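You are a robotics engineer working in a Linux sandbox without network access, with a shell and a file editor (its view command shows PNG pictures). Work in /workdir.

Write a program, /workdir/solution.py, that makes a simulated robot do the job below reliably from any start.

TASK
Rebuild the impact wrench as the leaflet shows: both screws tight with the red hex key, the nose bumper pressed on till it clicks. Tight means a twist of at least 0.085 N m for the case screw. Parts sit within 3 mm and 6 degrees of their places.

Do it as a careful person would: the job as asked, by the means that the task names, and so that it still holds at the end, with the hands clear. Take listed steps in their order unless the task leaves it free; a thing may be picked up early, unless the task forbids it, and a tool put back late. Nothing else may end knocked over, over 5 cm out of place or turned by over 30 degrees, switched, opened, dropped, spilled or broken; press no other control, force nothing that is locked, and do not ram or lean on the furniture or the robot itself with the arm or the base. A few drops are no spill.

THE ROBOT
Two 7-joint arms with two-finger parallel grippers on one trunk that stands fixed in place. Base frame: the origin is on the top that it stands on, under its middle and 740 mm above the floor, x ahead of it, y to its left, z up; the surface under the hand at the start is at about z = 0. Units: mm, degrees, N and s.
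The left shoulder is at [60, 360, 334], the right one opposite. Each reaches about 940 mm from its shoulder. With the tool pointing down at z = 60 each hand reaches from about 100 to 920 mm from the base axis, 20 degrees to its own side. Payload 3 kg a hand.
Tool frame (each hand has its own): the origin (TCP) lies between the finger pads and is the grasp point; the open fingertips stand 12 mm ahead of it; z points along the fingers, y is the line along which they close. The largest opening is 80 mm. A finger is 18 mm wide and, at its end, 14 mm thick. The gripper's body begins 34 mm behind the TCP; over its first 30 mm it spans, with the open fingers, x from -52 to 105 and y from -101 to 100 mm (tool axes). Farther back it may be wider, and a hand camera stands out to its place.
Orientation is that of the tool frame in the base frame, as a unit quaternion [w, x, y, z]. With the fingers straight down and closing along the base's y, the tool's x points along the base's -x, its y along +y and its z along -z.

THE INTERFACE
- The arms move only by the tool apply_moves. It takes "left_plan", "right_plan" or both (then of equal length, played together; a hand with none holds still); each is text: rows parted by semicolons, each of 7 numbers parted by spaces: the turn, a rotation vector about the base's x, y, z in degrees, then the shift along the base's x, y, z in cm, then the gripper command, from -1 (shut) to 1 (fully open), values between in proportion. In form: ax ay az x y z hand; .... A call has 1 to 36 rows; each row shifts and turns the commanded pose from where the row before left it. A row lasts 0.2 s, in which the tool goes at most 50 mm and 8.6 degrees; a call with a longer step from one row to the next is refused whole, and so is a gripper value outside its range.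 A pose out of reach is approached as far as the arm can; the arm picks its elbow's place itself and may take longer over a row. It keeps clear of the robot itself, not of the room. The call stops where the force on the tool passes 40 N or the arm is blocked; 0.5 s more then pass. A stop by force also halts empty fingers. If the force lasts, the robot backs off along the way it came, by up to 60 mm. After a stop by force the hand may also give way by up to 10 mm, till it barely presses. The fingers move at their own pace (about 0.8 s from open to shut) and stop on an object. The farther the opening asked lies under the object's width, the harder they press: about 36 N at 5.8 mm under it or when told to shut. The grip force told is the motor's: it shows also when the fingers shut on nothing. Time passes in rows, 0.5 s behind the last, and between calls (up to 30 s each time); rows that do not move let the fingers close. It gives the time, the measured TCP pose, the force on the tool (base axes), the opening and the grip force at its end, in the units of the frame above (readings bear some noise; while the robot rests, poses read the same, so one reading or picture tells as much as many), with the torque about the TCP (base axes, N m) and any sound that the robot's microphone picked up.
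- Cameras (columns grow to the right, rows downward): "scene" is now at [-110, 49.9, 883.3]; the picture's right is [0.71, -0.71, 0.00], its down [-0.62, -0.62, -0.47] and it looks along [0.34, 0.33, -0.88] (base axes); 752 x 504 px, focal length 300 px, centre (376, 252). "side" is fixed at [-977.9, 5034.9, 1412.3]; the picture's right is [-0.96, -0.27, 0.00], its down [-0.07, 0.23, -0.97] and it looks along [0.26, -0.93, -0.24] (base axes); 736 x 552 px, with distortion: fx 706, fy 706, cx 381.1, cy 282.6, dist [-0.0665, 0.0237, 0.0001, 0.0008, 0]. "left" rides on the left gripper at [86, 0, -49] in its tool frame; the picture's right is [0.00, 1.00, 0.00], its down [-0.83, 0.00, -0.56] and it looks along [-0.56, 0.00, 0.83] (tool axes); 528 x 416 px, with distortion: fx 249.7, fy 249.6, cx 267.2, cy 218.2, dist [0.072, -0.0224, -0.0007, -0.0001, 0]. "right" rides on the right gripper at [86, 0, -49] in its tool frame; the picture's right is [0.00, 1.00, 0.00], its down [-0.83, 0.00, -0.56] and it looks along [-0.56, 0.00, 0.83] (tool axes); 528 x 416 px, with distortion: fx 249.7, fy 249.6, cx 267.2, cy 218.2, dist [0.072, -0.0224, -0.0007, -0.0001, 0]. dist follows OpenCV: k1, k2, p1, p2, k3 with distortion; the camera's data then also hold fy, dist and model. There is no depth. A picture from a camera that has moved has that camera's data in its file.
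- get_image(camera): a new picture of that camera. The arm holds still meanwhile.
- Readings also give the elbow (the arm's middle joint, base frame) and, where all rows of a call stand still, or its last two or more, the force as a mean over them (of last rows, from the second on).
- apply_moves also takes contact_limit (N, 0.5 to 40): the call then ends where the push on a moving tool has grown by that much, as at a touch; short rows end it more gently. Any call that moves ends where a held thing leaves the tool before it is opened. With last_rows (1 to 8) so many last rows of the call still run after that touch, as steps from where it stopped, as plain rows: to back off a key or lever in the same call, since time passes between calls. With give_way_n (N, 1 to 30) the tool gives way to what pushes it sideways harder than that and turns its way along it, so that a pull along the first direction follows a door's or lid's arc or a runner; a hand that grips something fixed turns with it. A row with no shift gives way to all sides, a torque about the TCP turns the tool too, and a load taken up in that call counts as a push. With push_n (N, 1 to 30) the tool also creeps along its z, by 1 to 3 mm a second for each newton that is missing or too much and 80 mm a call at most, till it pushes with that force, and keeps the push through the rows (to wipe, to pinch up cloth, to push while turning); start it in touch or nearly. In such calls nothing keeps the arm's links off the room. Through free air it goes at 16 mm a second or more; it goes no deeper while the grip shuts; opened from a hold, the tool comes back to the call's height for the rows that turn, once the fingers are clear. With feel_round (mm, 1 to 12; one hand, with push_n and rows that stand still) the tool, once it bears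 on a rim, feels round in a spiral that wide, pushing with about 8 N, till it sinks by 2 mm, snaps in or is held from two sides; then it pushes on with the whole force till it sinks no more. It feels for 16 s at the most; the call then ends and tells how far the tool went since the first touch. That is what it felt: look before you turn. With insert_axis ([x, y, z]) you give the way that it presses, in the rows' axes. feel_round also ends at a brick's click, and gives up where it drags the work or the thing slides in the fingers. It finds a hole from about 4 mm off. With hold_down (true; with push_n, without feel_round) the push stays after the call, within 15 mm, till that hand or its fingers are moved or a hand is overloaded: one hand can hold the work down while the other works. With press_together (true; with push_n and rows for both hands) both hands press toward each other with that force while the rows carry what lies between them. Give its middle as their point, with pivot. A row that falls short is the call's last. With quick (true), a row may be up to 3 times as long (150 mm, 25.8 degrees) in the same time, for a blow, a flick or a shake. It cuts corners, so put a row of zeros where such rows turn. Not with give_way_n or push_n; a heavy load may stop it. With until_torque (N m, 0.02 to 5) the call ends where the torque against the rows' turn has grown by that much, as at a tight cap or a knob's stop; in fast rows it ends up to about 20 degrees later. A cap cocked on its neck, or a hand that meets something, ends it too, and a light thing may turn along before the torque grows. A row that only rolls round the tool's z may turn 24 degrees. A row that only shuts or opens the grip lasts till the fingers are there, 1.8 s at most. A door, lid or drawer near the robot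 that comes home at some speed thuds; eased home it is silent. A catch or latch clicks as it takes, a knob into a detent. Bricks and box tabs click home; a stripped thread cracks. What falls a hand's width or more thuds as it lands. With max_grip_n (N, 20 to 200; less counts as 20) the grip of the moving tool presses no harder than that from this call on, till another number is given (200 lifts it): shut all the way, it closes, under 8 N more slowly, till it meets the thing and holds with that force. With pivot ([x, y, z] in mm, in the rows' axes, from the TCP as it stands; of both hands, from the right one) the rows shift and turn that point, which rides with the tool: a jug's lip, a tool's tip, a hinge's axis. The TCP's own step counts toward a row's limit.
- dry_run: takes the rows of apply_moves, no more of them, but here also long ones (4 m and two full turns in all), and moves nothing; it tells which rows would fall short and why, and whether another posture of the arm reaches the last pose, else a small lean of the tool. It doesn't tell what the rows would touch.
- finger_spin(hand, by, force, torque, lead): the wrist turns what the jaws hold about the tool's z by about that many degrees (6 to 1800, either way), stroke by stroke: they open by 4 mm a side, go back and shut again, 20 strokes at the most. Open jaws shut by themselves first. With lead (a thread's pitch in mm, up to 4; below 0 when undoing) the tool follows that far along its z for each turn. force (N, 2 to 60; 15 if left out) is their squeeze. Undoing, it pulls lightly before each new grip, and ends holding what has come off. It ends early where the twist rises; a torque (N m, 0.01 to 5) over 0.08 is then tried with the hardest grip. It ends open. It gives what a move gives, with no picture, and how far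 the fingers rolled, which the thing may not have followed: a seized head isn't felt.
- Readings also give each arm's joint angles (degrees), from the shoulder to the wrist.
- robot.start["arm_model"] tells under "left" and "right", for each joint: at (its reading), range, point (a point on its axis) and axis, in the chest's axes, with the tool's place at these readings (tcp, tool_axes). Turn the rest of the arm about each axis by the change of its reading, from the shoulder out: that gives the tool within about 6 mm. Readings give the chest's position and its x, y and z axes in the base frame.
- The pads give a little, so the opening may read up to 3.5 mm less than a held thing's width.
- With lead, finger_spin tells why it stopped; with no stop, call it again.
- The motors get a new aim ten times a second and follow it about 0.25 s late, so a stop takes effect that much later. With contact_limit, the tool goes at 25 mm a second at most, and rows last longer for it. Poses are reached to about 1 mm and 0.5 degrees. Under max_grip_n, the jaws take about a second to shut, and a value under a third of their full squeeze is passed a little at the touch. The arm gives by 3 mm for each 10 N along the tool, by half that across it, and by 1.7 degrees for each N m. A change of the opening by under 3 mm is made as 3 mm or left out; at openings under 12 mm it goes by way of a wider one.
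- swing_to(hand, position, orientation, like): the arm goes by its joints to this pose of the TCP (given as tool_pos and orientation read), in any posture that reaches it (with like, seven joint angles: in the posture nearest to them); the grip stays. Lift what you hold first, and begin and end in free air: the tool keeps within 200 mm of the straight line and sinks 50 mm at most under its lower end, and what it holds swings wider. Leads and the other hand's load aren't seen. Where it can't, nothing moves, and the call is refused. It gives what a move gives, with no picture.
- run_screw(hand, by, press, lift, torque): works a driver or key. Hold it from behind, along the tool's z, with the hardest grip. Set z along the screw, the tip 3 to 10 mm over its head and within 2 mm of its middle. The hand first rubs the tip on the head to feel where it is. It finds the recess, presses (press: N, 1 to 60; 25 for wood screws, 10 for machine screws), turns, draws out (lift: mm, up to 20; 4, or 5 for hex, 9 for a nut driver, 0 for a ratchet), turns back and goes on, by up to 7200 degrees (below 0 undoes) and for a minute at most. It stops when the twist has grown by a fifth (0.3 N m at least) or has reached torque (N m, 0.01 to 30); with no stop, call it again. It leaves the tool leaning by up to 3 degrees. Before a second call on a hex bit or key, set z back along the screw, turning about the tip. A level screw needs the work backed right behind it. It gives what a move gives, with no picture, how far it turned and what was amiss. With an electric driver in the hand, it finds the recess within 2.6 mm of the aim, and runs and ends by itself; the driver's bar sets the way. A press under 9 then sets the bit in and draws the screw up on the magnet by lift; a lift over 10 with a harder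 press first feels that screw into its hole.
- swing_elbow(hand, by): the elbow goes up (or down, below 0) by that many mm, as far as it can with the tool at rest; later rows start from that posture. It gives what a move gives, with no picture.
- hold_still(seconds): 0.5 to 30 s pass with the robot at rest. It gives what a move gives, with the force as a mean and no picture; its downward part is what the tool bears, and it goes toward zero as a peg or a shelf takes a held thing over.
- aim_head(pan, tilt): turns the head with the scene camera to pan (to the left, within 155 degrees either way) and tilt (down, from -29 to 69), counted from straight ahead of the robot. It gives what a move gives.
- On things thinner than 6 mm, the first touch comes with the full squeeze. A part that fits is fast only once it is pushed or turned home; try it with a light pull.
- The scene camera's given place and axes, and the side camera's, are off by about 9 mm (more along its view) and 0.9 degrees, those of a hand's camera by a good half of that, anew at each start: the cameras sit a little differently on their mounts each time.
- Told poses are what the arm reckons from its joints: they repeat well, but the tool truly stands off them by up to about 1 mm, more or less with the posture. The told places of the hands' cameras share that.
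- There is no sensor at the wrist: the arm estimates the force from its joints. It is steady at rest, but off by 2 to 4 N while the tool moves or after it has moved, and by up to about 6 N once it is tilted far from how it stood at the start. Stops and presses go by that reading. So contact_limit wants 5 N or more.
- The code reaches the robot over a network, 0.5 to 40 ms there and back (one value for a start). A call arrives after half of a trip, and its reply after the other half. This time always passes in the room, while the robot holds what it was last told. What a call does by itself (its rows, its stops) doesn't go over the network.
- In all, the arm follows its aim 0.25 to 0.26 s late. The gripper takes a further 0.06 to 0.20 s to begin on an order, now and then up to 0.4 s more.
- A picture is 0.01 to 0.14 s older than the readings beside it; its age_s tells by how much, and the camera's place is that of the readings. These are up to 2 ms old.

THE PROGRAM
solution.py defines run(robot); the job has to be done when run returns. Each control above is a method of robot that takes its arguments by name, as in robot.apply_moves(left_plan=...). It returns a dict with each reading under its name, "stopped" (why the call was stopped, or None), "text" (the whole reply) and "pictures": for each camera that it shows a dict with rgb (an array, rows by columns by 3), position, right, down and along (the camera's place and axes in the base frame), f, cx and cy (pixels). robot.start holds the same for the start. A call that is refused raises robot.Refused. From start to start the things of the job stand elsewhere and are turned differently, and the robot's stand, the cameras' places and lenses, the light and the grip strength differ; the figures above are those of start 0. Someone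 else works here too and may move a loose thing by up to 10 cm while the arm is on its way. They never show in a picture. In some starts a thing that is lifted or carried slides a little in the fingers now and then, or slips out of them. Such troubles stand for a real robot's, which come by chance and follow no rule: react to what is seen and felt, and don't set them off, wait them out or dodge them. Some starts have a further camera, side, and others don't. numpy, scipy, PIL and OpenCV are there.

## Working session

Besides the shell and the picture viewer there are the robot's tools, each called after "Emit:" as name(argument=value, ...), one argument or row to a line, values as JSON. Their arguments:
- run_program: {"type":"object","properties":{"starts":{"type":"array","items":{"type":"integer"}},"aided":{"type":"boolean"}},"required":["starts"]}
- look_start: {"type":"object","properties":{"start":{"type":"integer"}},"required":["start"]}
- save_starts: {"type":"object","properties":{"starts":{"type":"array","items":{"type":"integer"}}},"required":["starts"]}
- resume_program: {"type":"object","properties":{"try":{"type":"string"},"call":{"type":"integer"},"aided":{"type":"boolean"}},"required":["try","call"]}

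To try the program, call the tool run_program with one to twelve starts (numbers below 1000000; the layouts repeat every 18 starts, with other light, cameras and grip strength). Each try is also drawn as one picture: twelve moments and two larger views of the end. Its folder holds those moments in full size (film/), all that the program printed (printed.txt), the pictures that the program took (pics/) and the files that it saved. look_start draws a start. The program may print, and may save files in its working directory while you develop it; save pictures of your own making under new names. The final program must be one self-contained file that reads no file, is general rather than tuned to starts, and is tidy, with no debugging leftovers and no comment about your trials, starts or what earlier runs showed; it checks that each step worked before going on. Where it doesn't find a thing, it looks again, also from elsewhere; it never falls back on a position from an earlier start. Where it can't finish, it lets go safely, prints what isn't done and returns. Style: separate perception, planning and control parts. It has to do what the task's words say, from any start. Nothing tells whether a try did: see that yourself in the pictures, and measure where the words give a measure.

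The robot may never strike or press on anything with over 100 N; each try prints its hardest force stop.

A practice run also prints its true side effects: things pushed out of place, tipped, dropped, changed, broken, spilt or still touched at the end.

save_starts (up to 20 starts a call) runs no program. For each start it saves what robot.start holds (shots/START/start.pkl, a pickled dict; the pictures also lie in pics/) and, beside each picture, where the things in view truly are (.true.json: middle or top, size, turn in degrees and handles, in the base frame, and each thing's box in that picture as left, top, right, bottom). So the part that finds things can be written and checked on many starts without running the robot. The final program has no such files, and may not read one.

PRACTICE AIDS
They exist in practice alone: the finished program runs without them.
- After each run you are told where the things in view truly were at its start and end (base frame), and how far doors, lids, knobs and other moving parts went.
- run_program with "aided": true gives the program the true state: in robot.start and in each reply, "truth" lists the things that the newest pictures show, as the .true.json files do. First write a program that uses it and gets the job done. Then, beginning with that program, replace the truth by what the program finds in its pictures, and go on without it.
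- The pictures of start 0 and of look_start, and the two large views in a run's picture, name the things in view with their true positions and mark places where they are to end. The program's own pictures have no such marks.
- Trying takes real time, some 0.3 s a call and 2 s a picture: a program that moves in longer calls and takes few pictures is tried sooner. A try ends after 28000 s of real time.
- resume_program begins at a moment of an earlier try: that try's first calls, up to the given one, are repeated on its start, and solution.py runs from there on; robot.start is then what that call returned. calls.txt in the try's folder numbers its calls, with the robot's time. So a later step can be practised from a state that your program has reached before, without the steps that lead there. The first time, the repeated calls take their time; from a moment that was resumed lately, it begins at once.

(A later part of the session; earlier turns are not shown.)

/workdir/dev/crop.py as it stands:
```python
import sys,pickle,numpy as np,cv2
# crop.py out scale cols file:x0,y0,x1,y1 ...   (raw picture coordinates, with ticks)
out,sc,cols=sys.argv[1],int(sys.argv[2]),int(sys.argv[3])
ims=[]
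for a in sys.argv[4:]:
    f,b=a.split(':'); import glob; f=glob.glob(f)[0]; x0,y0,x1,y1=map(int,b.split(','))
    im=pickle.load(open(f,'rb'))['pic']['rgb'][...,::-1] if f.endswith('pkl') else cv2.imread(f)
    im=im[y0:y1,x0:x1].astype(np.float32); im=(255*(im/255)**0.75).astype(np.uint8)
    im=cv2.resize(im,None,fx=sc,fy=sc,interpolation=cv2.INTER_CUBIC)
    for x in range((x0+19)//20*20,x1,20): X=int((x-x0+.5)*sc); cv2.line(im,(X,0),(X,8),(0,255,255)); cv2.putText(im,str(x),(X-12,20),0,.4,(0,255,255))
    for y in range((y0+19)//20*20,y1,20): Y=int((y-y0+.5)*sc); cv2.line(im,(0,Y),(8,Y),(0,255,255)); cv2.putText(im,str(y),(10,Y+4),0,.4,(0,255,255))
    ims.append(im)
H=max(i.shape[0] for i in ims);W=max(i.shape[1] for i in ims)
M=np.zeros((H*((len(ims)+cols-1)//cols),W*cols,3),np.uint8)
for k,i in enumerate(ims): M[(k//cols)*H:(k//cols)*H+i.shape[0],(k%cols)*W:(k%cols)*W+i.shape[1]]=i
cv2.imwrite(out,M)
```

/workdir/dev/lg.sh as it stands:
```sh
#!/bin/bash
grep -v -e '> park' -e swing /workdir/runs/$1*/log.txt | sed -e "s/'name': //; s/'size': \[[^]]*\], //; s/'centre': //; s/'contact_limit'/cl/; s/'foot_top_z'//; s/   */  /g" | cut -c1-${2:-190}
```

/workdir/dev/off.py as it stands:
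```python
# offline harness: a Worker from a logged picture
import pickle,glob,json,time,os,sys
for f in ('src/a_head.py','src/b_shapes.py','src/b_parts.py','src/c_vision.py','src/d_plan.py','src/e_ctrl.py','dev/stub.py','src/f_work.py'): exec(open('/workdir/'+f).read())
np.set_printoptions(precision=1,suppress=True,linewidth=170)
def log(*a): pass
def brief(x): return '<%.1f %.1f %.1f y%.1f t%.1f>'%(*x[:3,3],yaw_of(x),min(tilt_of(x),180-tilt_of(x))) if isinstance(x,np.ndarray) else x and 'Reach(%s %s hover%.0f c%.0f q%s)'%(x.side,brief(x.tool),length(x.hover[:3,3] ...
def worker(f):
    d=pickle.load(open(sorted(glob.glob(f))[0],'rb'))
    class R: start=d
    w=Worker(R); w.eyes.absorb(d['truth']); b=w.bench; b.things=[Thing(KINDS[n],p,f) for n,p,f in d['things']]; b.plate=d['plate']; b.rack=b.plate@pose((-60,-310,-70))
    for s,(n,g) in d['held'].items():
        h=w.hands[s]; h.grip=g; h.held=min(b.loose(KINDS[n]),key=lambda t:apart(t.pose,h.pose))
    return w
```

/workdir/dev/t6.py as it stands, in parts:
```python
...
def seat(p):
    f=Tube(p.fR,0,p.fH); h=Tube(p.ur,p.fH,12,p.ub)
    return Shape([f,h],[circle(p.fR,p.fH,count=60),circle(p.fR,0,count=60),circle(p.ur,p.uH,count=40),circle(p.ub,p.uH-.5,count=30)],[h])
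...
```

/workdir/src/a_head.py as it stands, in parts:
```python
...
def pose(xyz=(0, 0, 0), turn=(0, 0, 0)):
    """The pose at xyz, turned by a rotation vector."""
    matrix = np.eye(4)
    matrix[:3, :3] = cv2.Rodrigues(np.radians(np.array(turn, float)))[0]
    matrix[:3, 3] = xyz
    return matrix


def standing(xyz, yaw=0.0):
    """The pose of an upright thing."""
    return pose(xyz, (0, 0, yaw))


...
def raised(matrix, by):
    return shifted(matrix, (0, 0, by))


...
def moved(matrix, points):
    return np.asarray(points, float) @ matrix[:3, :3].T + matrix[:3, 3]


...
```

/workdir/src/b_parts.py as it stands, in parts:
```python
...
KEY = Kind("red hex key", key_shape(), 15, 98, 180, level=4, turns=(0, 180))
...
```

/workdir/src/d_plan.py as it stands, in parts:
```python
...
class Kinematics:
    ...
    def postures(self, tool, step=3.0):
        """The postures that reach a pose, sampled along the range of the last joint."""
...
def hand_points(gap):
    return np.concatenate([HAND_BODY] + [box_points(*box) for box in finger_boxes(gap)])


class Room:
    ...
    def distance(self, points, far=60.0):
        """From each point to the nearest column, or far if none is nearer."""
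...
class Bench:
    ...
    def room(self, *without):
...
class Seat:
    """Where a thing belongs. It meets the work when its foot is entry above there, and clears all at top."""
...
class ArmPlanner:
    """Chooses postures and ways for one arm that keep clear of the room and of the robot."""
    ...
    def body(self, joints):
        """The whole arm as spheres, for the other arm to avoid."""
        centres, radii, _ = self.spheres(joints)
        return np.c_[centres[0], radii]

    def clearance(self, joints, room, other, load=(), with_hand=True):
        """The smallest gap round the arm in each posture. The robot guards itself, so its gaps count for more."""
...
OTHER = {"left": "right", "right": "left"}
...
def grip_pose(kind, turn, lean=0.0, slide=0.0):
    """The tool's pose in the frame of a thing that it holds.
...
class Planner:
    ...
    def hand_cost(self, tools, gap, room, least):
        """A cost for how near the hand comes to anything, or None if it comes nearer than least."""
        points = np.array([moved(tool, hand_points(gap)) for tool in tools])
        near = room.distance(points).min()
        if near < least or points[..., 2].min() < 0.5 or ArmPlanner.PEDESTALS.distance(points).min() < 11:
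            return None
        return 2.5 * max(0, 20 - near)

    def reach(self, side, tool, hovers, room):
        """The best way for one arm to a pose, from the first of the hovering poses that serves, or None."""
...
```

Emit:
run_program(
  starts=[29,30,31,32,33,34,35],
  aided=true,
)

```text
start 29: the program ran to its end; ended at 767 s after 470 calls; force stops 0; side effects: none; picture: runs/024_start29/film.png
truly, at the start (base frame, mm): planet gear middle [179.0, 88.0, 5.0], turned -167.0 degrees; planet gear middle [374.0, 430.0, 5.0], turned 151.0 degrees; planet gear middle [419.0, 537.0, 5.0], turned -86.0 degrees; ring gear spindle middle [233.0, 499.0, 34.0], turned 161.0 degrees; spring seat middle [540.0, 426.0, 6.0], turned -71.0 degrees; hammer spring middle [442.0, 413.0, 11.0], turned -170.0 degrees; striking hammer middle [236.0, 314.0, 13.0], turned 144.0 degrees; square drive anvil middle [317.0, 337.0, 25.0], turned 120.0 degrees; thrust washer middle [290.0, 75.0, 14.0], turned -90.0 degrees; hammer case middle [373.0, -26.0, 46.0], turned -123.0 degrees; case screw middle [225.0, 15.0, 40.0], turned -90.0 degrees; case screw middle [225.0, -35.0, 40.0], turned -90.0 degrees; nose bumper middle [137.0, -58.0, 6.0], turned -41.0 degrees; leaflet middle [599.0, 152.0, 133.0], turned -88.0 degrees; red hex key middle [225.0, -110.0, 62.0], turned 0.0 degrees
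truly, at the end (base frame, mm): planet gear middle [299.0, 200.0, 75.0], turned -152.0 degrees; planet gear middle [278.0, 212.0, 75.0], turned -118.0 degrees; ring gear spindle middle [285.0, 200.0, 104.0], turned 61.0 degrees; hammer spring middle [285.0, 200.0, 100.0], turned -126.0 degrees; striking hammer middle [285.0, 200.0, 125.0], turned 91.0 degrees; square drive anvil middle [285.0, 200.0, 155.0], turned 90.0 degrees; thrust washer middle [285.0, 200.0, 140.0], turned -179.0 degrees; hammer case middle [285.0, 201.0, 116.0], turned -89.0 degrees; case screw middle [285.0, 241.0, 105.0], turned 126.0 degrees; case screw middle [285.0, 159.0, 103.0], turned -97.0 degrees; nose bumper middle [285.0, 201.0, 154.0], turned -41.0 degrees; pump strainer middle [340.0, -1070.0, 26.0], turned -90.0 degrees
bumper 28 snap

start 30: the program ran to its end; ended at 929 s after 496 calls; force stops 0; side effects: none; picture: runs/024_start30/film.png
truly, at the start (base frame, mm): planet gear middle [371.0, -75.0, 5.0], turned 157.0 degrees; planet gear middle [350.0, -134.0, 5.0], turned 44.0 degrees; planet gear middle [375.0, 148.0, 5.0], turned 106.0 degrees; ring gear spindle middle [198.0, -78.0, 34.0], turned 4.0 degrees; spring seat middle [293.0, 128.0, 6.0], turned -9.0 degrees; hammer spring middle [219.0, 326.0, 11.0], turned 53.0 degrees; striking hammer middle [380.0, 234.0, 13.0], turned -13.0 degrees; square drive anvil middle [214.0, 97.0, 25.0], turned -147.0 degrees; thrust washer middle [290.0, -125.0, 14.0], turned -90.0 degrees; hammer case middle [468.0, -111.0, 46.0], turned -143.0 degrees; nose bumper middle [96.0, 60.0, 6.0], turned 1.0 degrees; leaflet middle [657.0, -7.0, 133.0], turned -95.0 degrees; red hex key middle [225.0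, -310.0, 62.0], turned 0.0 degrees
truly, at the end (base frame, mm): planet gear middle [299.0, 0.0, 75.0], turned -83.0 degrees; planet gear middle [278.0, 12.0, 75.0], turned -16.0 degrees; planet gear middle [279.0, -12.0, 75.0], turned 31.0 degrees; ring gear spindle middle [285.0, 0.0, 104.0], turned -70.0 degrees; hammer spring middle [285.0, 0.0, 100.0], turned 8.0 degrees; striking hammer middle [285.0, 0.0, 125.0], turned -90.0 degrees; square drive anvil middle [285.0, 0.0, 155.0], turned -90.0 degrees; hammer case middle [285.0, 1.0, 116.0], turned -90.0 degrees; case screw middle [285.0, 41.0, 100.0], turned -156.0 degrees; case screw middle [285.0, -41.0, 104.0], turned 136.0 degrees; nose bumper middle [285.0, 1.0, 154.0], turned -89.0 degrees; cross plate middle [235.0, 1144.0, 29.0], turned -90.0 degrees; cross plate middle [235.0, 1188.0, 29.0], turned -90.0 degrees; cross plate middle [235.0, 1232.0, 29.0], turned -90.0 degrees
bumper 16 snap

start 31: the program ran to its end; ended at 791 s after 433 calls; force stops 0; side effects: wrench key is still touched; picture: runs/024_start31/film.png
truly, at the start (base frame, mm): planet gear middle [233.0, 81.0, 5.0], turned -104.0 degrees; planet gear middle [180.0, -75.0, 5.0], turned 46.0 degrees; planet gear middle [307.0, 69.0, 5.0], turned -124.0 degrees; ring gear spindle middle [171.0, -183.0, 34.0], turned 107.0 degrees; spring seat middle [90.0, 175.0, 6.0], turned -9.0 degrees; hammer spring middle [360.0, 279.0, 11.0], turned -112.0 degrees; striking hammer middle [338.0, 142.0, 13.0], turned -111.0 degrees; square drive anvil middle [247.0, 140.0, 25.0], turned 41.0 degrees; thrust washer middle [290.0, -225.0, 14.0], turned -90.0 degrees; hammer case middle [435.0, -348.0, 46.0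], turned -98.0 degrees; nose bumper middle [322.0, -385.0, 6.0], turned -34.0 degrees; leaflet middle [620.0, -133.0, 133.0], turned -93.0 degrees; red hex key middle [225.0, -410.0, 62.0], turned 0.0 degrees
truly, at the end (base frame, mm): ring gear spindle middle [285.0, -100.0, 104.0], turned -133.0 degrees; hammer spring middle [285.0, -99.0, 100.0], turned -112.0 degrees; striking hammer middle [285.0, -100.0, 125.0], turned -90.0 degrees; square drive anvil middle [285.0, -100.0, 155.0], turned 90.0 degrees; hammer case middle [285.0, -100.0, 116.0], turned -90.0 degrees; case screw middle [285.0, -59.0, 105.0], turned 45.0 degrees; case screw middle [285.0, -141.0, 100.0], turned 104.0 degrees; nose bumper middle [322.0, -385.0, 6.0], turned -34.0 degrees; red hex key middle [285.0, -141.0, 260.0], turned 165.0 degrees; leaflet middle [620.0, -133.0, 133.0], turned -93.0 degrees; cross plate middle [235.0, 1044.0, 29.0], turned -90.0 degrees; cross plate middle [235.0, 1088.0, 29.0], turned -90.0 degrees
TROUBLE could not bring the red hex key to its place

start 32: the program ran to its end; ended at 696 s after 441 calls; force stops 0; side effects: none; picture: runs/024_start32/film.png
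truly, at the start (base frame, mm): planet gear middle [352.0, -137.0, 5.0], turned 46.0 degrees; planet gear middle [403.0, 374.0, 5.0], turned 177.0 degrees; planet gear middle [460.0, 177.0, 5.0], turned -77.0 degrees; ring gear spindle middle [396.0, -48.0, 34.0], turned -23.0 degrees; spring seat middle [205.0, 315.0, 6.0], turned -49.0 degrees; hammer spring middle [475.0, 262.0, 11.0], turned -60.0 degrees; striking hammer middle [247.0, 229.0, 13.0], turned -87.0 degrees; square drive anvil middle [337.0, 175.0, 25.0], turned -20.0 degrees; thrust washer middle [290.0, -75.0, 14.0], turned -90.0 degrees; hammer case middle [153.0, -23.0, 46.0], turned 111.0 degrees; case screw middle [225.0, -135.0, 40.0], turned -90.0 degrees; case screw middle [225.0, -185.0, 40.0], turned -90.0 degrees; nose bumper middle [179.0, 93.0, 6.0], turned -162.0 degrees; leaflet middle [634.0, 129.0, 133.0], turned -96.0 degrees
truly, at the end (base frame, mm): planet gear middle [299.0, 50.0, 75.0], turned 1.0 degrees; planet gear middle [278.0, 38.0, 75.0], turned -138.0 degrees; planet gear middle [278.0, 62.0, 75.0], turned 28.0 degrees; ring gear spindle middle [285.0, 50.0, 104.0], turned -68.0 degrees; spring seat middle [285.0, 51.0, 92.0], turned 11.0 degrees; hammer spring middle [285.0, 51.0, 100.0], turned -106.0 degrees; striking hammer middle [285.0, 51.0, 125.0], turned -90.0 degrees; square drive anvil middle [285.0, 50.0, 155.0], turned -90.0 degrees; thrust washer middle [285.0, 50.0, 140.0], turned -105.0 degrees; hammer case middle [285.0, 51.0, 116.0], turned 90.0 degrees; case screw middle [285.0, 91.0, 105.0], turned 84.0 degrees; case screw middle [285.0, 9.0, 105.0], turned -75.0 degrees; nose bumper middle [285.0, 51.0, 154.0], turned -178.0 degrees; cross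 plate middle [235.0, 1194.0, 29.0], turned -90.0 degrees
bumper 16 snap

start 33: the program ran to its end; ended at 852 s after 441 calls; force stops 0; side effects: wrench key is still touched; picture: runs/024_start33/film.png
truly, at the start (base frame, mm): planet gear middle [164.0, 170.0, 5.0], turned 9.0 degrees; planet gear middle [527.0, -54.0, 5.0], turned 62.0 degrees; planet gear middle [286.0, 190.0, 5.0], turned -177.0 degrees; ring gear spindle middle [193.0, -236.0, 35.0], turned -10.0 degrees; spring seat middle [513.0, 134.0, 6.0], turned 171.0 degrees; hammer spring middle [195.0, 57.0, 11.0], turned -115.0 degrees; striking hammer middle [366.0, 66.0, 13.0], turned -76.0 degrees; square drive anvil middle [447.0, 50.0, 25.0], turned -8.0 degrees; thrust washer middle [290.0, -225.0, 14.0], turned -90.0 degrees; hammer case middle [155.0, -111.0, 46.0], turned 70.0 degrees; case screw middle [225.0, -285.0, 40.0], turned -90.0 degrees; case screw middle [225.0, -335.0, 40.0], turned -90.0 degrees; nose bumper middle [352.0, -245.0, 6.0], turned -119.0 degrees; leaflet middle [660.0, -168.0, 133.0], turned -90.0 degrees; red hex key middle [225.0, -410.0, 62.0], turned 0.0 degrees
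truly, at the end (base frame, mm): planet gear middle [278.0, -112.0, 75.0], turned -51.0 degrees; planet gear middle [278.0, -88.0, 75.0], turned 107.0 degrees; ring gear spindle middle [286.0, -100.0, 104.0], turned 95.0 degrees; spring seat middle [286.0, -101.0, 92.0], turned -160.0 degrees; hammer spring middle [285.0, -101.0, 100.0], turned 155.0 degrees; striking hammer middle [286.0, -100.0, 125.0], turned -90.0 degrees; square drive anvil middle [285.0, -100.0, 155.0], turned 90.0 degrees; thrust washer middle [285.0, -100.0, 140.0], turned -45.0 degrees; hammer case middle [285.0, -100.0, 116.0], turned 90.0 degrees; case screw middle [285.0, -59.0, 100.0], turned -56.0 degrees; case screw middle [285.0, -141.0, 100.0], turned 109.0 degrees; nose bumper middle [352.0, -245.0, 6.0], turned -119.0 degrees; red hex key middle [285.0, -141.0, 259.0], turned -12.0 degrees; cross plate middle [235.0, 1044.0, 29.0], turned -90.0 degrees; leaflet middle [660.0, -168.0, 133.0], turned -90.0 degrees; cross plate middle [235.0, 1088.0, 29.0], turned -90.0 degrees
TROUBLE could not bring the red hex key to its place

start 34: the program ran to its end; ended at 859 s after 423 calls; force stops 0; side effects: wrench key is still touched; picture: runs/024_start34/film.png
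truly, at the start (base frame, mm): planet gear middle [122.0, 195.0, 5.0], turned 149.0 degrees; planet gear middle [365.0, 94.0, 5.0], turned -28.0 degrees; planet gear middle [277.0, 173.0, 5.0], turned 64.0 degrees; ring gear spindle middle [435.0, 144.0, 34.0], turned -14.0 degrees; spring seat middle [84.0, -43.0, 6.0], turned -25.0 degrees; hammer spring middle [186.0, 63.0, 11.0], turned 169.0 degrees; striking hammer middle [336.0, 32.0, 13.0], turned -59.0 degrees; square drive anvil middle [338.0, 168.0, 25.0], turned -29.0 degrees; thrust washer middle [290.0, -225.0, 14.0], turned -90.0 degrees; hammer case middle [455.0, -287.0, 46.0], turned 129.0 degrees; case screw middle [225.0, -285.0, 40.0], turned -90.0 degrees; case screw middle [225.0, -335.0, 40.0], turned -90.0 degrees; nose bumper middle [156.0, -172.0, 6.0], turned -156.0 degrees; leaflet middle [679.0, -120.0, 133.0], turned -88.0 degrees; red hex key middle [225.0, -410.0, 62.0], turned 0.0 degrees
truly, at the end (base frame, mm): planet gear middle [279.0, -112.0, 75.0], turned 58.0 degrees; planet gear middle [299.0, -100.0, 75.0], turned -88.0 degrees; planet gear middle [278.0, -88.0, 75.0], turned 49.0 degrees; ring gear spindle middle [285.0, -100.0, 104.0], turned 31.0 degrees; spring seat middle [285.0, -100.0, 92.0], turned 35.0 degrees; hammer spring middle [285.0, -100.0, 100.0], turned 140.0 degrees; striking hammer middle [285.0, -100.0, 125.0], turned -90.0 degrees; square drive anvil middle [285.0, -100.0, 155.0], turned -90.0 degrees; thrust washer middle [285.0, -100.0, 140.0], turned -165.0 degrees; hammer case middle [285.0, -100.0, 116.0], turned 90.0 degrees; case screw middle [285.0, -59.0, 100.0], turned -56.0 degrees; case screw middle [285.0, -141.0, 100.0], turned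 109.0 degrees; nose bumper middle [156.0, -172.0, 6.0], turned -156.0 degrees; red hex key middle [285.0, -142.0, 258.0], turned -72.0 degrees; cross plate middle [235.0, 1044.0, 29.0], turned -90.0 degrees; cross plate middle [235.0, 1088.0, 29.0], turned -90.0 degrees
TROUBLE could not bring the red hex key to its place

start 35: the program ran to its end; ended at 815 s after 429 calls; force stops 0; side effects: wrench key is still touched; picture: runs/024_start35/film.png
truly, at the start (base frame, mm): planet gear middle [246.0, -4.0, 5.0], turned 156.0 degrees; planet gear middle [460.0, 84.0, 5.0], turned -154.0 degrees; ring gear spindle middle [368.0, 135.0, 34.0], turned 37.0 degrees; spring seat middle [126.0, 76.0, 6.0], turned -178.0 degrees; hammer spring middle [258.0, 74.0, 11.0], turned 169.0 degrees; striking hammer middle [369.0, 243.0, 13.0], turned 147.0 degrees; square drive anvil middle [233.0, 226.0, 25.0], turned 42.0 degrees; thrust washer middle [290.0, -225.0, 14.0], turned -90.0 degrees; hammer case middle [414.0, -254.0, 46.0], turned 59.0 degrees; nose bumper middle [76.0, -153.0, 6.0], turned -68.0 degrees; leaflet middle [623.0, -33.0, 133.0], turned -95.0 degrees
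truly, at the end (base frame, mm): square drive anvil middle [285.0, -100.0, 155.0], turned 89.0 degrees; hammer case middle [285.0, -100.0, 116.0], turned 90.0 degrees; case screw middle [285.0, -59.0, 100.0], turned -74.0 degrees; case screw middle [285.0, -141.0, 100.0], turned 102.0 degrees; nose bumper middle [76.0, -153.0, 6.0], turned -68.0 degrees; red hex key middle [284.0, -141.0, 259.0], turned -75.0 degrees; leaflet middle [623.0, -33.0, 133.0], turned -95.0 degrees; cross plate middle [235.0, 1044.0, 29.0], turned -90.0 degrees; cross plate middle [235.0, 1088.0, 29.0], turned -90.0 degrees
TROUBLE could not bring the red hex key to its place
```

```bash
cd /workdir; for s in 29 30 31 32; do echo == $s; grep -A2 'run_s' runs/024_start$s/log.txt | grep -v '^--' | grep -v apply | sed -e "s/{'by.*0.13}//; s/   */ /g" | cut -c1-330; done; grep -h MOVED runs/024*/log.txt | cut -c1-130
```

```text
== 29
 559.6 #395 run_s l <284.0 245.7 252.0 y-20.2 t1.6> F [-1.4 -0.6 -0.5] gap 15.0 turned: 0.0 | stopped: the bit has found no recess
 559.6 [([69.0, 141.0], 126.0, 0), ([69.0, 141.0], 120.0, 0), ([141.0, 259.0], 160.0, 2)]
 626.0 #408 run_s l <285.6 161.2 254.7 y95.3 t0.4> F [-1.1 -0.1 -0.5] gap 15.0 turned: 684.0
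 626.0 [([69.0, 141.0], 126.0, 0), ([67.0, 139.0], 67.0, 0), ([144.0, 261.0], -85.0, 0)]
 690.3 #416 run_s l <283.9 160.6 248.7 y100.9 t1.0> F [-1.1 0.1 0.9] gap 15.0 turned: 241.0 | stopped: the bit has left its recess
 690.3 [([69.0, 141.0], 126.0, 0), ([67.0, 138.0], -97.0, 0), ([138.0, 255.0], -79.0, 0)]
== 30
 553.7 #406 run_s l <285.7 41.1 253.1 y121.6 t0.3> F [-0.3 0.4 -1.7] gap 14.8 turned: 111.0
 553.7 [([69.0, 141.0], 64.0, 0), ([69.0, 141.0], -92.0, 0), ([143.0, 260.0], -58.0, 0)]
 616.4 #414 run_s l <284.1 42.2 252.0 y89.4 t1.0> F [-0.3 0.1 -2. ] gap 14.8 turned: 664.0
 616.4 [([67.0, 138.0], -59.0, 0), ([69.0, 141.0], -92.0, 0), ([143.0, 259.0], -91.0, 0)]
 683.2 #422 run_s l <286.1 40.8 247.3 y90.2 t1.2> F [ 0.2 0.5 -1.1] gap 14.8 turned: 614.0
 683.2 [([64.0, 136.0], -146.0, 0), ([69.0, 141.0], -92.0, 0), ([138.0, 254.0], -90.0, 1)]
 702.1 #430 run_s l <286.8 40.1 241.3 y21.8 t0.4> F [-2.2 -0.5 0.2] gap 14.8 turned: 5.0 | stopped: the twist has grown
 702.1 [([64.0, 136.0], -156.0, 0), ([69.0, 141.0], -92.0, 0), ([132.0, 249.0], -158.0, 1)]
 775.7 #442 run_s l <281.8 -40.7 250.8 y123.7 t1.4> F [-0.4 0.1 -2.8] gap 14.8 turned: 271.0
 775.7 [([64.0, 136.0], -156.0, 0), ([68.0, 140.0], -174.0, 0), ([141.0, 259.0], -56.0, 2)]
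 844.6 #450 run_s l <281.6 -41.8 248.2 y-111.8 t0.8> F [-2.1 -0.5 -1.1] gap 14.8 turned: 0.0 | stopped: the bit has found no recess
 844.6 [([64.0, 136.0], -156.0, 0), ([68.0, 140.0], 136.0, 0), ([139.0, 256.0], 68.0, 1)]
== 31
 538.0 #391 run_s r <283.7 -58.3 252.7 y-78.7 t0.2> F [-0.6 0.5 0.7] gap 15.2 turned: 231.0
 538.0 [([69.0, 140.0], 42.0, 0), ([70.0, 141.0], 120.0, 0), ([142.0, 259.0], 101.0, 1)]
 604.7 #398 run_s r <284.9 -58.0 249.8 y169.5 t1.5> F [-0.6 0.8 1.6] gap 15.2 turned: 0.0 | stopped: the bit has found no recess
 604.7 [([69.0, 140.0], 45.0, 0), ([70.0, 141.0], 120.0, 0), ([140.0, 257.0], -11.0, 1)]
 677.8 #410 run_s r <284.2 -140.7 253.3 y-92.4 t0.6> F [0. 1.1 0.3] gap 15.2 turned: 382.0
 677.8 [([69.0, 140.0], 45.0, 0), ([68.0, 139.0], -180.0, 0), ([144.0, 261.0], 88.0, 1)]
 739.3 #418 run_s r <285.0 -140.8 251.4 y-82.7 t0.8> F [ 0.5 0.1 -1.4] gap 15.2 turned: 594.0
 739.3 [([69.0, 140.0], 45.0, 0), ([66.0, 137.0], 126.0, 0), ([143.0, 259.0], 97.0, 1)]
 788.4 #426 run_s r <285.0 -140.3 240.3 y-14.6 t0.6> F [-0.4 -0.1 1.8] gap 15.2 turned: 212.0 | stopped: the twist has grown
 788.4 [([69.0, 140.0], 45.0, 0), ([65.0, 136.0], 104.0, 0), ([132.0, 248.0], 165.0, 0)]
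== 32
 489.5 #370 run_s l <284.9 91.7 252.1 y92.3 t0.3> F [-1.4 1.3 -1.3] gap 15.0 turned: 201.0
 489.5 [([69.0, 140.0], 96.0, 0), ([70.0, 141.0], -71.0, 0), ([142.0, 259.0], -88.0, 0)]
 557.1 #378 run_s l <282.5 91.9 249.8 y-93.8 t0.3> F [-1.9 0.3 0.3] gap 15.0 turned: 0.0 | stopped: the bit has found no recess
 557.1 [([69.0, 140.0], 84.0, 0), ([70.0, 141.0], -71.0, 0), ([140.0, 257.0], 86.0, 0)]
 628.7 #390 run_s l <285.0 13.0 252.6 y-39.4 t1.7> F [-1.6 1.3 -0.7] gap 15.0 turned: 0.0 | stopped: the bit has found no recess
 628.7 [([69.0, 140.0], 84.0, 0), ([69.0, 141.0], -75.0, 0), ([143.0, 259.0], 141.0, 1)]
 790.7  MOVED key<225.0 -410.0 4.0 y-0.0 t0.0> {'name': 'red hex key', 'centre': [285.0, -141.0, 260.0], 'size': [78.0, 15.0, 116.
 851.9  MOVED key<225.0 -410.0 4.0 y-0.0 t0.0> {'name': 'red hex key', 'centre': [285.0, -141.0, 259.0], 'size': [78.0, 15.0, 116.
 858.7  MOVED key<225.0 -410.0 4.0 y-0.0 t0.0> {'name': 'red hex key', 'centre': [285.0, -142.0, 258.0], 'size': [78.0, 15.0, 116.
 814.9  MOVED key<225.0 -410.0 4.0 y-0.0 t0.0> {'name': 'red hex key', 'centre': [284.0, -141.0, 259.0], 'size': [78.0, 15.0, 116.
```

```bash
cd /workdir; for s in 31 33 34 35; do grep -A14 'grasp key' runs/024_start$s/log.txt | grep -v -e truth -e find | cut -c1-200 | head -12; tail -6 runs/024_start$s/log.txt | cut -c1-200| head -3; done 2>&1 | head -34; cat > dev/t17.py <<'E'
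exec(open('/workdir/dev/off.py').read())
w=worker(sorted(glob.glob('/workdir/runs/024_start31/*_end.pkl'))[0]); P=w.planner; h=[h for h in w.hands.values() if h.held][0]; t=h.held; room=w.bench.room(t); seat=Seat(w.bench.rack@pose((0,0,4)),42,75,360)
print(brief(h.grip))
for side in OTHER:
 for yaw in (0,180):
    tool=seat.pose@standing((0,0,0),yaw)@h.grip; pts=moved(tool,hand_points(t.kind.release))
    print(side,brief(tool),P.hand_cost([tool],t.kind.release,room,.5),room.distance(pts).min().round(2),[brief(P.reach(side,tool,[raised(tool,b)],room)) for b in (97,85,55,20)])
    q=w.hands[side].kinematics.postures(raised(tool,85)); print(len(q), len(q) and w.hands[side].planner.clearance(q,room,w.hands[OTHER[side]].planner.body(ArmPlanner.PARKS[0]),with_hand=False).max())
E
python3 dev/t17.py
```

```text
 442.0    > grasp key<225.0 -410.0 4.0 y-0.0 t0.0> Reach(right <225.0 -410.0 114.0 y180.0 t0.0> hover40 c123 q[ -71.  -21.   42.  168. -153.  -31.  -55.])
 442.0      > park left [ 10. -20. -90. 105.   0.  80. -60.]
 444.6        #362 swing l <608.1 430.7 411.1 y-122.8 t7.6> F [ 0.5 -0.3 -2. ] gap 17.8  dq8 
 447.8        #363 swing l <128.1 900.9 412.1 y17.2 t20.4> F [-1.7 -0.3 -0.8] gap 17.8  dq1 
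 450.8      #364 swing r <378.9 -817.0 430.7 y76.2 t53.0> F [0.3 0.5 1.6] gap 40.0  dq1 
 452.7      #365 swing r <441.9 -579.8 304.1 y134.3 t47.7> F [-0.2  0.6  2.5] gap 40.0  dq1 
 454.5      #366 swing r <224.7 -410.2 154.0 y-179.7 t0.3> F [-0.1  0.9  1.4] gap 40.0  dq2 
 455.6      #367 apply r <224.8 -410.2 154.0 y179.8 t0.3> F [0.3 0.7 1.5] gap 30.7   
 456.4      #369 apply r <224.9 -410.1 153.9 y-179.7 t0.4> F [0.  0.2 1.1] gap 30.7   
 459.0      #372 apply r <225.0 -410.0 113.9 y-179.8 t0.4> F [ 0.9 -0.1  1.4] gap 30.7 {'contact_limit': 8}  
 460.1      #373 apply r <225.1 -409.9 113.9 y179.9 t0.5> F [ 0.8 -0.4  1.2] gap 15.2   
 790.7  #430 apply r <285.5 -140.7 309.6 y-14.7 t0.6> F [ 0.  -0.3 -0.6] gap 15.2   
 790.7  > insert right seat<225.0 -410.0 4.0 y-0.0 t0.0>
 790.7    > bring right seat<225.0 -410.0 4.0 y-0.0 t0.0>
 409.2    > grasp key<225.0 -410.0 4.0 y-0.0 t0.0> Reach(right <225.0 -410.0 114.0 y180.0 t0.0> hover40 c123 q[ -71.  -21.   42.  168. -153.  -31.  -55.])
 409.2      > park left [ 10. -20. -90. 105.   0.  80. -60.]
 412.5        #349 swing l <608.5 427.6 410.7 y-123.5 t7.3> F [ 2.2  0.1 -0.4] gap 17.9  dq5 
 415.6        #350 swing l <127.4 900.7 411.9 y17.4 t20.4> F [2.4 1.7 0. ] gap 17.9  dq1 
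 418.7      #351 swing r <379.0 -818.1 428.6 y75.7 t52.8> F [-0.5  0.7  0.4] gap 24.3  dq1 
 420.5      #352 swing r <442.2 -580.5 303.5 y134.0 t47.7> F [ 2.2  1.3 -0.1] gap 24.3  dq2 
 422.3      #353 swing r <225.0 -410.0 154.1 y-179.8 t0.3> F [ 1.6 -0.5  0.1] gap 24.3  dq2 
 423.5      #354 apply r <224.8 -409.9 154.0 y-179.8 t0.3> F [ 1.3 -0.7 -0.1] gap 31.4   
 424.2      #356 apply r <224.9 -409.8 153.9 y179.7 t0.3> F [ 1.5 -0.6  0.1] gap 31.4   
 426.8      #359 apply r <225.1 -409.8 113.4 y-179.9 t0.4> F [0.1 0.4 1.4] gap 31.4 {'contact_limit': 8}  
 427.9      #360 apply r <225.0 -409.7 113.3 y-179.9 t0.4> F [0.3 0.4 1.7] gap 15.0   
 851.9  #438 apply r <284.8 -141.0 308.2 y168.4 t3.4> F [-0.3  0.9 -1.9] gap 15.0   
 851.9  > insert right seat<225.0 -410.0 4.0 y-0.0 t0.0>
 851.9    > bring right seat<225.0 -410.0 4.0 y-0.0 t0.0>
 415.9    > grasp key<225.0 -410.0 4.0 y-0.0 t0.0> Reach(right <225.0 -410.0 114.0 y180.0 t0.0> hover40 c123 q[ -71.  -21.   42.  168. -153.  -31.  -55.])
 415.9      > park left [ 10. -20. -90. 105.   0.  80. -60.]
 419.3        #336 swing l <608.9 428.5 410.7 y-123.6 t7.2> F [-0.1  0.9  0.7] gap 18.4  dq8 
 421.8        #337 swing l <126.2 899.7 411.0 y17.1 t20.7> F [-0.2  0.8  0.4] gap 18.4  dq1 
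 424.9      #338 swing r <379.4 -817.0 428.5 y75.6 t52.9> F [-2.3 -0.4 -0.9] gap 26.0  dq1 
 426.7      #339 swing r <442.2 -580.1 303.6 y134.2 t47.8> F [-0.5 -1.5  1.1] gap 26.0  dq2 
<-0.2 2.0 109.0 y179.9 t0.5>
left <224.8 -408.0 113.0 y179.9 t0.5> 0.0 54.78 [None, None, 'Reach(left <224.8 -408.0 113.0 y179.9 t0.5> hover55 c75 q[ 48.  81.  81.  51. -78.  88. -82.])', None]
24 22.11206922527812
left <225.2 -412.0 113.0 y-0.1 t0.5> None 54.83 [None, None, None, None]
25 14.928074025583868
right <224.8 -408.0 113.0 y179.9 t0.5> 0.0 54.78 [None, None, None, 'Reach(right <224.8 -408.0 113.0 y179.9 t0.5> hover20 c65 q[ 32. -13. -38. 167. 159. -25.  14.])']
0 0
right <225.2 -412.0 113.0 y-0.1 t0.5> None 54.83 [None, None, None, 'Reach(right <225.2 -412.0 113.0 y-0.1 t0.5> hover20 c73 q[  40.  -15.  -47.  167.  155.  -26. -163.])']
0 0
```

```bash
cd /workdir; grep -A30 'grasp key' runs/024_start31/log.txt | grep -v -e truth -e find | cut -c1-260 | tail -15; cat > dev/t17.py <<'E'
exec(open('/workdir/dev/off.py').read())
w=worker(sorted(glob.glob('/workdir/runs/024_start31/*_end.pkl'))[0]); P=w.planner; h=[h for h in w.hands.values() if h.held][0]; t=h.held; room=w.bench.room(t); seat=Seat(w.bench.rack@pose((0,0,4)),42,75,360)
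for side in OTHER:
  H=w.hands[side]; tool=seat.pose@grip_pose(KEY,180)
  for b in (0,20,40,50,55,65,85,110):
    q=H.kinematics.postures(raised(tool,b))
    print(side,b,len(q),len(q) and [(H.planner.clearance(q,room,w.hands[OTHER[side]].planner.body(p),with_hand=False).max().round()) for p in ArmPlanner.PARKS],brief(P.reach(side,tool,[raised(tool,b)],room)))
E
python3 dev/t17.py
```

```text
 460.1      > in_hand right
 461.9      #375 apply r <225.3 -410.1 169.9 y179.9 t0.4> F [ 0.5 -0.2 -0.5] gap 15.2   
 461.9      #376 dry right hand would fall short: row 1, 2 (row 1: joint 5, 6 at its end (1 is at the shoulder); short by 29.0 mm and 0.0 degrees; no clear posture reaches the last pose from here; it does with the tool turned by [0.0, 15.0, 0.0] degrees about 
 461.9      #377 dry right hand would fall short: row 1, 2 (row 1: joint 5, 6 at its end (1 is at the shoulder); short by 20.0 mm and 0.0 degrees; no clear posture reaches the last pose from here; it does with the tool turned by [-21.0, 21.0, 0.0] degrees abou
 461.9      #378 dry right hand would fall short: row 1 (row 1: joint 5, 6 at its end (1 is at the shoulder); short by 23.0 mm and 0.0 degrees; no clear posture reaches the last pose from here; it does with the tool turned by [0.0, -15.0, 0.0] degrees about th
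 461.9    < grasp True
 461.9  < take right
 461.9  > bring right seat<285.0 -59.0 141.0 y-0.0 t0.0>
 461.9    > park left [ 10. -20. -90. 105.   0.  80. -60.]
 461.9    #379 swing_to REFUSED it found no way there; nothing moved
 464.2    #380 swing r <419.4 -319.9 223.0 y136.4 t36.3> F [0.  0.4 0.5] gap 15.2  dq5 
 464.2    #381 swing_to REFUSED it found no way there; nothing moved
 465.5    #382 swing r <475.7 -276.9 275.9 y108.5 t46.9> F [-1.4  0.3  0.4] gap 15.2  dq2 
 466.6    #383 swing r <500.6 -235.7 325.4 y63.0 t51.8> F [ 0.2 -0.5  1.4] gap 15.2  dq1 
 470.1    #384 swing r <284.4 -58.4 361.7 y-29.7 t0.5> F [ 1.1 -0.5  0.3] gap 15.2  dq2 
left 0 22 [np.float64(4.0), np.float64(4.0), np.float64(-25.0)] None
left 20 22 [np.float64(3.0), np.float64(3.0), np.float64(-26.0)] None
left 40 24 [np.float64(6.0), np.float64(6.0), np.float64(-22.0)] None
left 50 24 [np.float64(9.0), np.float64(9.0), np.float64(-18.0)] None
left 55 24 [np.float64(11.0), np.float64(11.0), np.float64(-15.0)] None
left 65 24 [np.float64(15.0), np.float64(15.0), np.float64(-10.0)] None
left 85 26 [np.float64(23.0), np.float64(26.0), np.float64(3.0)] None
left 110 25 [np.float64(27.0), np.float64(40.0), np.float64(11.0)] None
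right 0 62 [np.float64(26.0), np.float64(26.0), np.float64(26.0)] Reach(right <225.0 -410.0 114.0 y180.0 t0.0> hover0 c66 q[ 44. -10. -52. 167. 158. -20.  14.])
right 20 50 [np.float64(36.0), np.float64(36.0), np.float64(36.0)] Reach(right <225.0 -410.0 114.0 y180.0 t0.0> hover20 c70 q[ -66.  -14.   40.  167. -159.  -25.  -46.])
right 40 24 [np.float64(42.0), np.float64(42.0), np.float64(42.0)] Reach(right <225.0 -410.0 114.0 y180.0 t0.0> hover40 c66 q[ 30. -19. -37. 167. 158. -30.  14.])
right 50 4 [np.float64(44.0), np.float64(44.0), np.float64(44.0)] None
right 55 0 0 None
right 65 0 0 None
right 85 0 0 None
right 110 0 0 None
```

```bash
cd /workdir; for s in runs/024_start*; do echo $s; grep -h 'off \[' $s/log.txt | sed -e "s/.*'name': //; s/, 'centre.*'yaw'//; s/, 'foot.*off//" | python3 -c "
import sys,re
for l in sys.stdin:
    v=[float(x) for x in re.search(r'\[(.*)\]',l).group(1).split()]; t=int(re.search(r'tilt.: (\d+)',l).group(1))
    if max(map(abs,v))>1.6 or t>1: print('  ',l.strip())
"; grep -c feel_round $s/log.txt; done; grep -h feel_round runs/024*/log.txt | cut -c1-330 | sed -e 's/   */ /g; s/{.*}//' | head; grep -h -B3 -A1 "'push_n': 2[28]" runs/024_start29/log.txt | cut -c1-200
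```

```text
runs/024_start29
   'red hex key': 150.0, 'tilt': 0 [-2.2 -1.1  0.6]
   'red hex key': 0.0, 'tilt': 1 [-0.9  1.7  0.3]
0
runs/024_start30
   'square drive anvil': -92.0, 'tilt': 0 [-0.1  0.6 -2.1]
   'red hex key': -56.0, 'tilt': 2 [-1.3  0.2 -0.4]
3
runs/024_start31
1
runs/024_start32
   'red hex key': 0.0, 'tilt': 2 [ 0.6  0.1 -0.8]
   'red hex key': 0.0, 'tilt': 2 [ 0.4 -0.4  0.5]
1
runs/024_start33
   'red hex key': 107.0, 'tilt': 0 [-0.7  1.9  0.6]
   'red hex key': 100.0, 'tilt': 1 [0.  2.  0.9]
   'red hex key': -90.0, 'tilt': 2 [ 0.8  1.1 -1. ]
   'red hex key': -150.0, 'tilt': 2 [0.4 0.1 0.6]
   'red hex key': -150.0, 'tilt': 2 [ 0.1  0.2 -0.4]
   'red hex key': 86.0, 'tilt': 0 [1.2 2.  0.6]
   'red hex key': -150.0, 'tilt': 2 [ 2.1  0.7 -0.9]
   'red hex key': 97.0, 'tilt': 0 [-0.5  3.   1.8]
   'red hex key': -150.0, 'tilt': 2 [ 1.9  1.  -1.5]
   'red hex key': 88.0, 'tilt': 0 [-0.   3.4  0.6]
   'red hex key': -150.0, 'tilt': 3 [ 2.1  0.7 -0.3]
0
runs/024_start34
1
runs/024_start35
1
 422.9 #365 apply l <284.4 -39.0 153.0 y-90.0 t0.2> F [-1.6 0.7 -0.8] gap 9.0  the left tool went since the first touch: [-0.5, 0.0, -6.6] | stopped in row 3 (left hand): it sank and bears again, or is held from two sides
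 440.5 #372 apply l <284.0 -38.9 148.4 y-90.5 t0.3> F [ 1.2 -0.6 1.6] gap 9.0  the left tool went since the first touch: [-0.4, -0.6, -12.1] | stopped in row 3 (left hand): it sank and bears again, or is held from two sides
 455.8 #379 apply l <284.9 -38.6 145.0 y-90.0 t0.2> F [-0.1 -0.9 1.6] gap 9.0  the left tool went since the first touch: [0.1, 0.7, -14.3] | stopped in row 3 (left hand): it sank and bears again, or is held from two sides
 438.7 #356 apply l <284.8 -148.6 148.9 y90.3 t20.2> F [-1.5 -0.6 0.2] gap 7.8  the left tool went since the first touch: [-0.1, -0.4, -0.6] | stopped in row 3 (left hand): it sank and bears again, or is held from two sides
 407.3 #343 apply l <285.1 11.2 144.5 y-90.0 t0.5> F [ 0. -1.1 1.6] gap 8.7  the left tool went since the first touch: [-0.3, 0.0, -3.2] | stopped in row 3 (left hand): it sank and bears again, or is held from two sides
 108.6 #94 apply r <278.4 -112.3 82.7 y60.3 t0.1> F [-1.2 -1. 0.8] gap 16.3  the right tool went since the first touch: [0.3, -0.5, -0.4] | stopped in row 3 (right hand): it sank and bears again, or is held from two sides
 91.1 #74 apply r <278.1 -88.8 82.2 y119.9 t0.2> F [-0.5 0.2 0. ] gap 16.2  the right tool went since the first touch: [0.1, -0.4, -0.1] | stopped in row 3 (right hand): it sank and bears again, or is held from two sides
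 742.8  #457 apply r <285.0 200.4 177.5 y-0.2 t0.3> F [ 1.6 -0.5  1.5] gap 42.0   
 745.6  #458 apply r <285.3 200.5 162.6 y-0.2 t0.3> F [ 1.1 -1.2  1.2] gap 42.0 {'contact_limit': 6}  stopped in row 12 (right hand): TOUCH
 747.8  #459 apply r <285.2 201.1 162.2 y0.1 t0.6> F [-0.2 -3.3 16.4] gap 42.0 {'push_n': 16}  
 749.9  #460 apply r <285.2 201.1 162.1 y0.0 t0.6> F [-1.1 -5.8 20.8] gap 42.0 {'push_n': 22}  
 752.0  #461 apply r <285.2 200.9 160.7 y0.0 t0.7> F [-1.8 -8.4 27.7] gap 42.0 {'push_n': 28}  heard: snap
 752.0  > let_go right <285.0 200.0 148.0 y0.2 t0.0>
```

```bash
cd /workdir; ls runs/024_start29/*.pkl | head -14 | xargs -n1 basename | tr '\n' ' '; python3 dev/crop.py m.png 6 2 'runs/024_start29/0004*:70,280,200,400' 'runs/024_start29/0004*:330,280,460,400' 'runs/024_start32/*find_gear*:180,280,350,400' 'runs/024_start30/*in_hand_gear*:180,280,350,400'
```

```text
0004_survey.pkl 0006_survey.pkl 0008_survey.pkl 0012_survey.pkl 0019_survey.pkl 0021_survey.pkl 0023_survey.pkl 0025_survey.pkl 0028_find_gear.pkl 0030_find_gear.pkl 0034_in_hand_gear.pkl 0040_aim_gear.pkl 0042_aim_gear.pkl 0049_find_gear.pkl 
```

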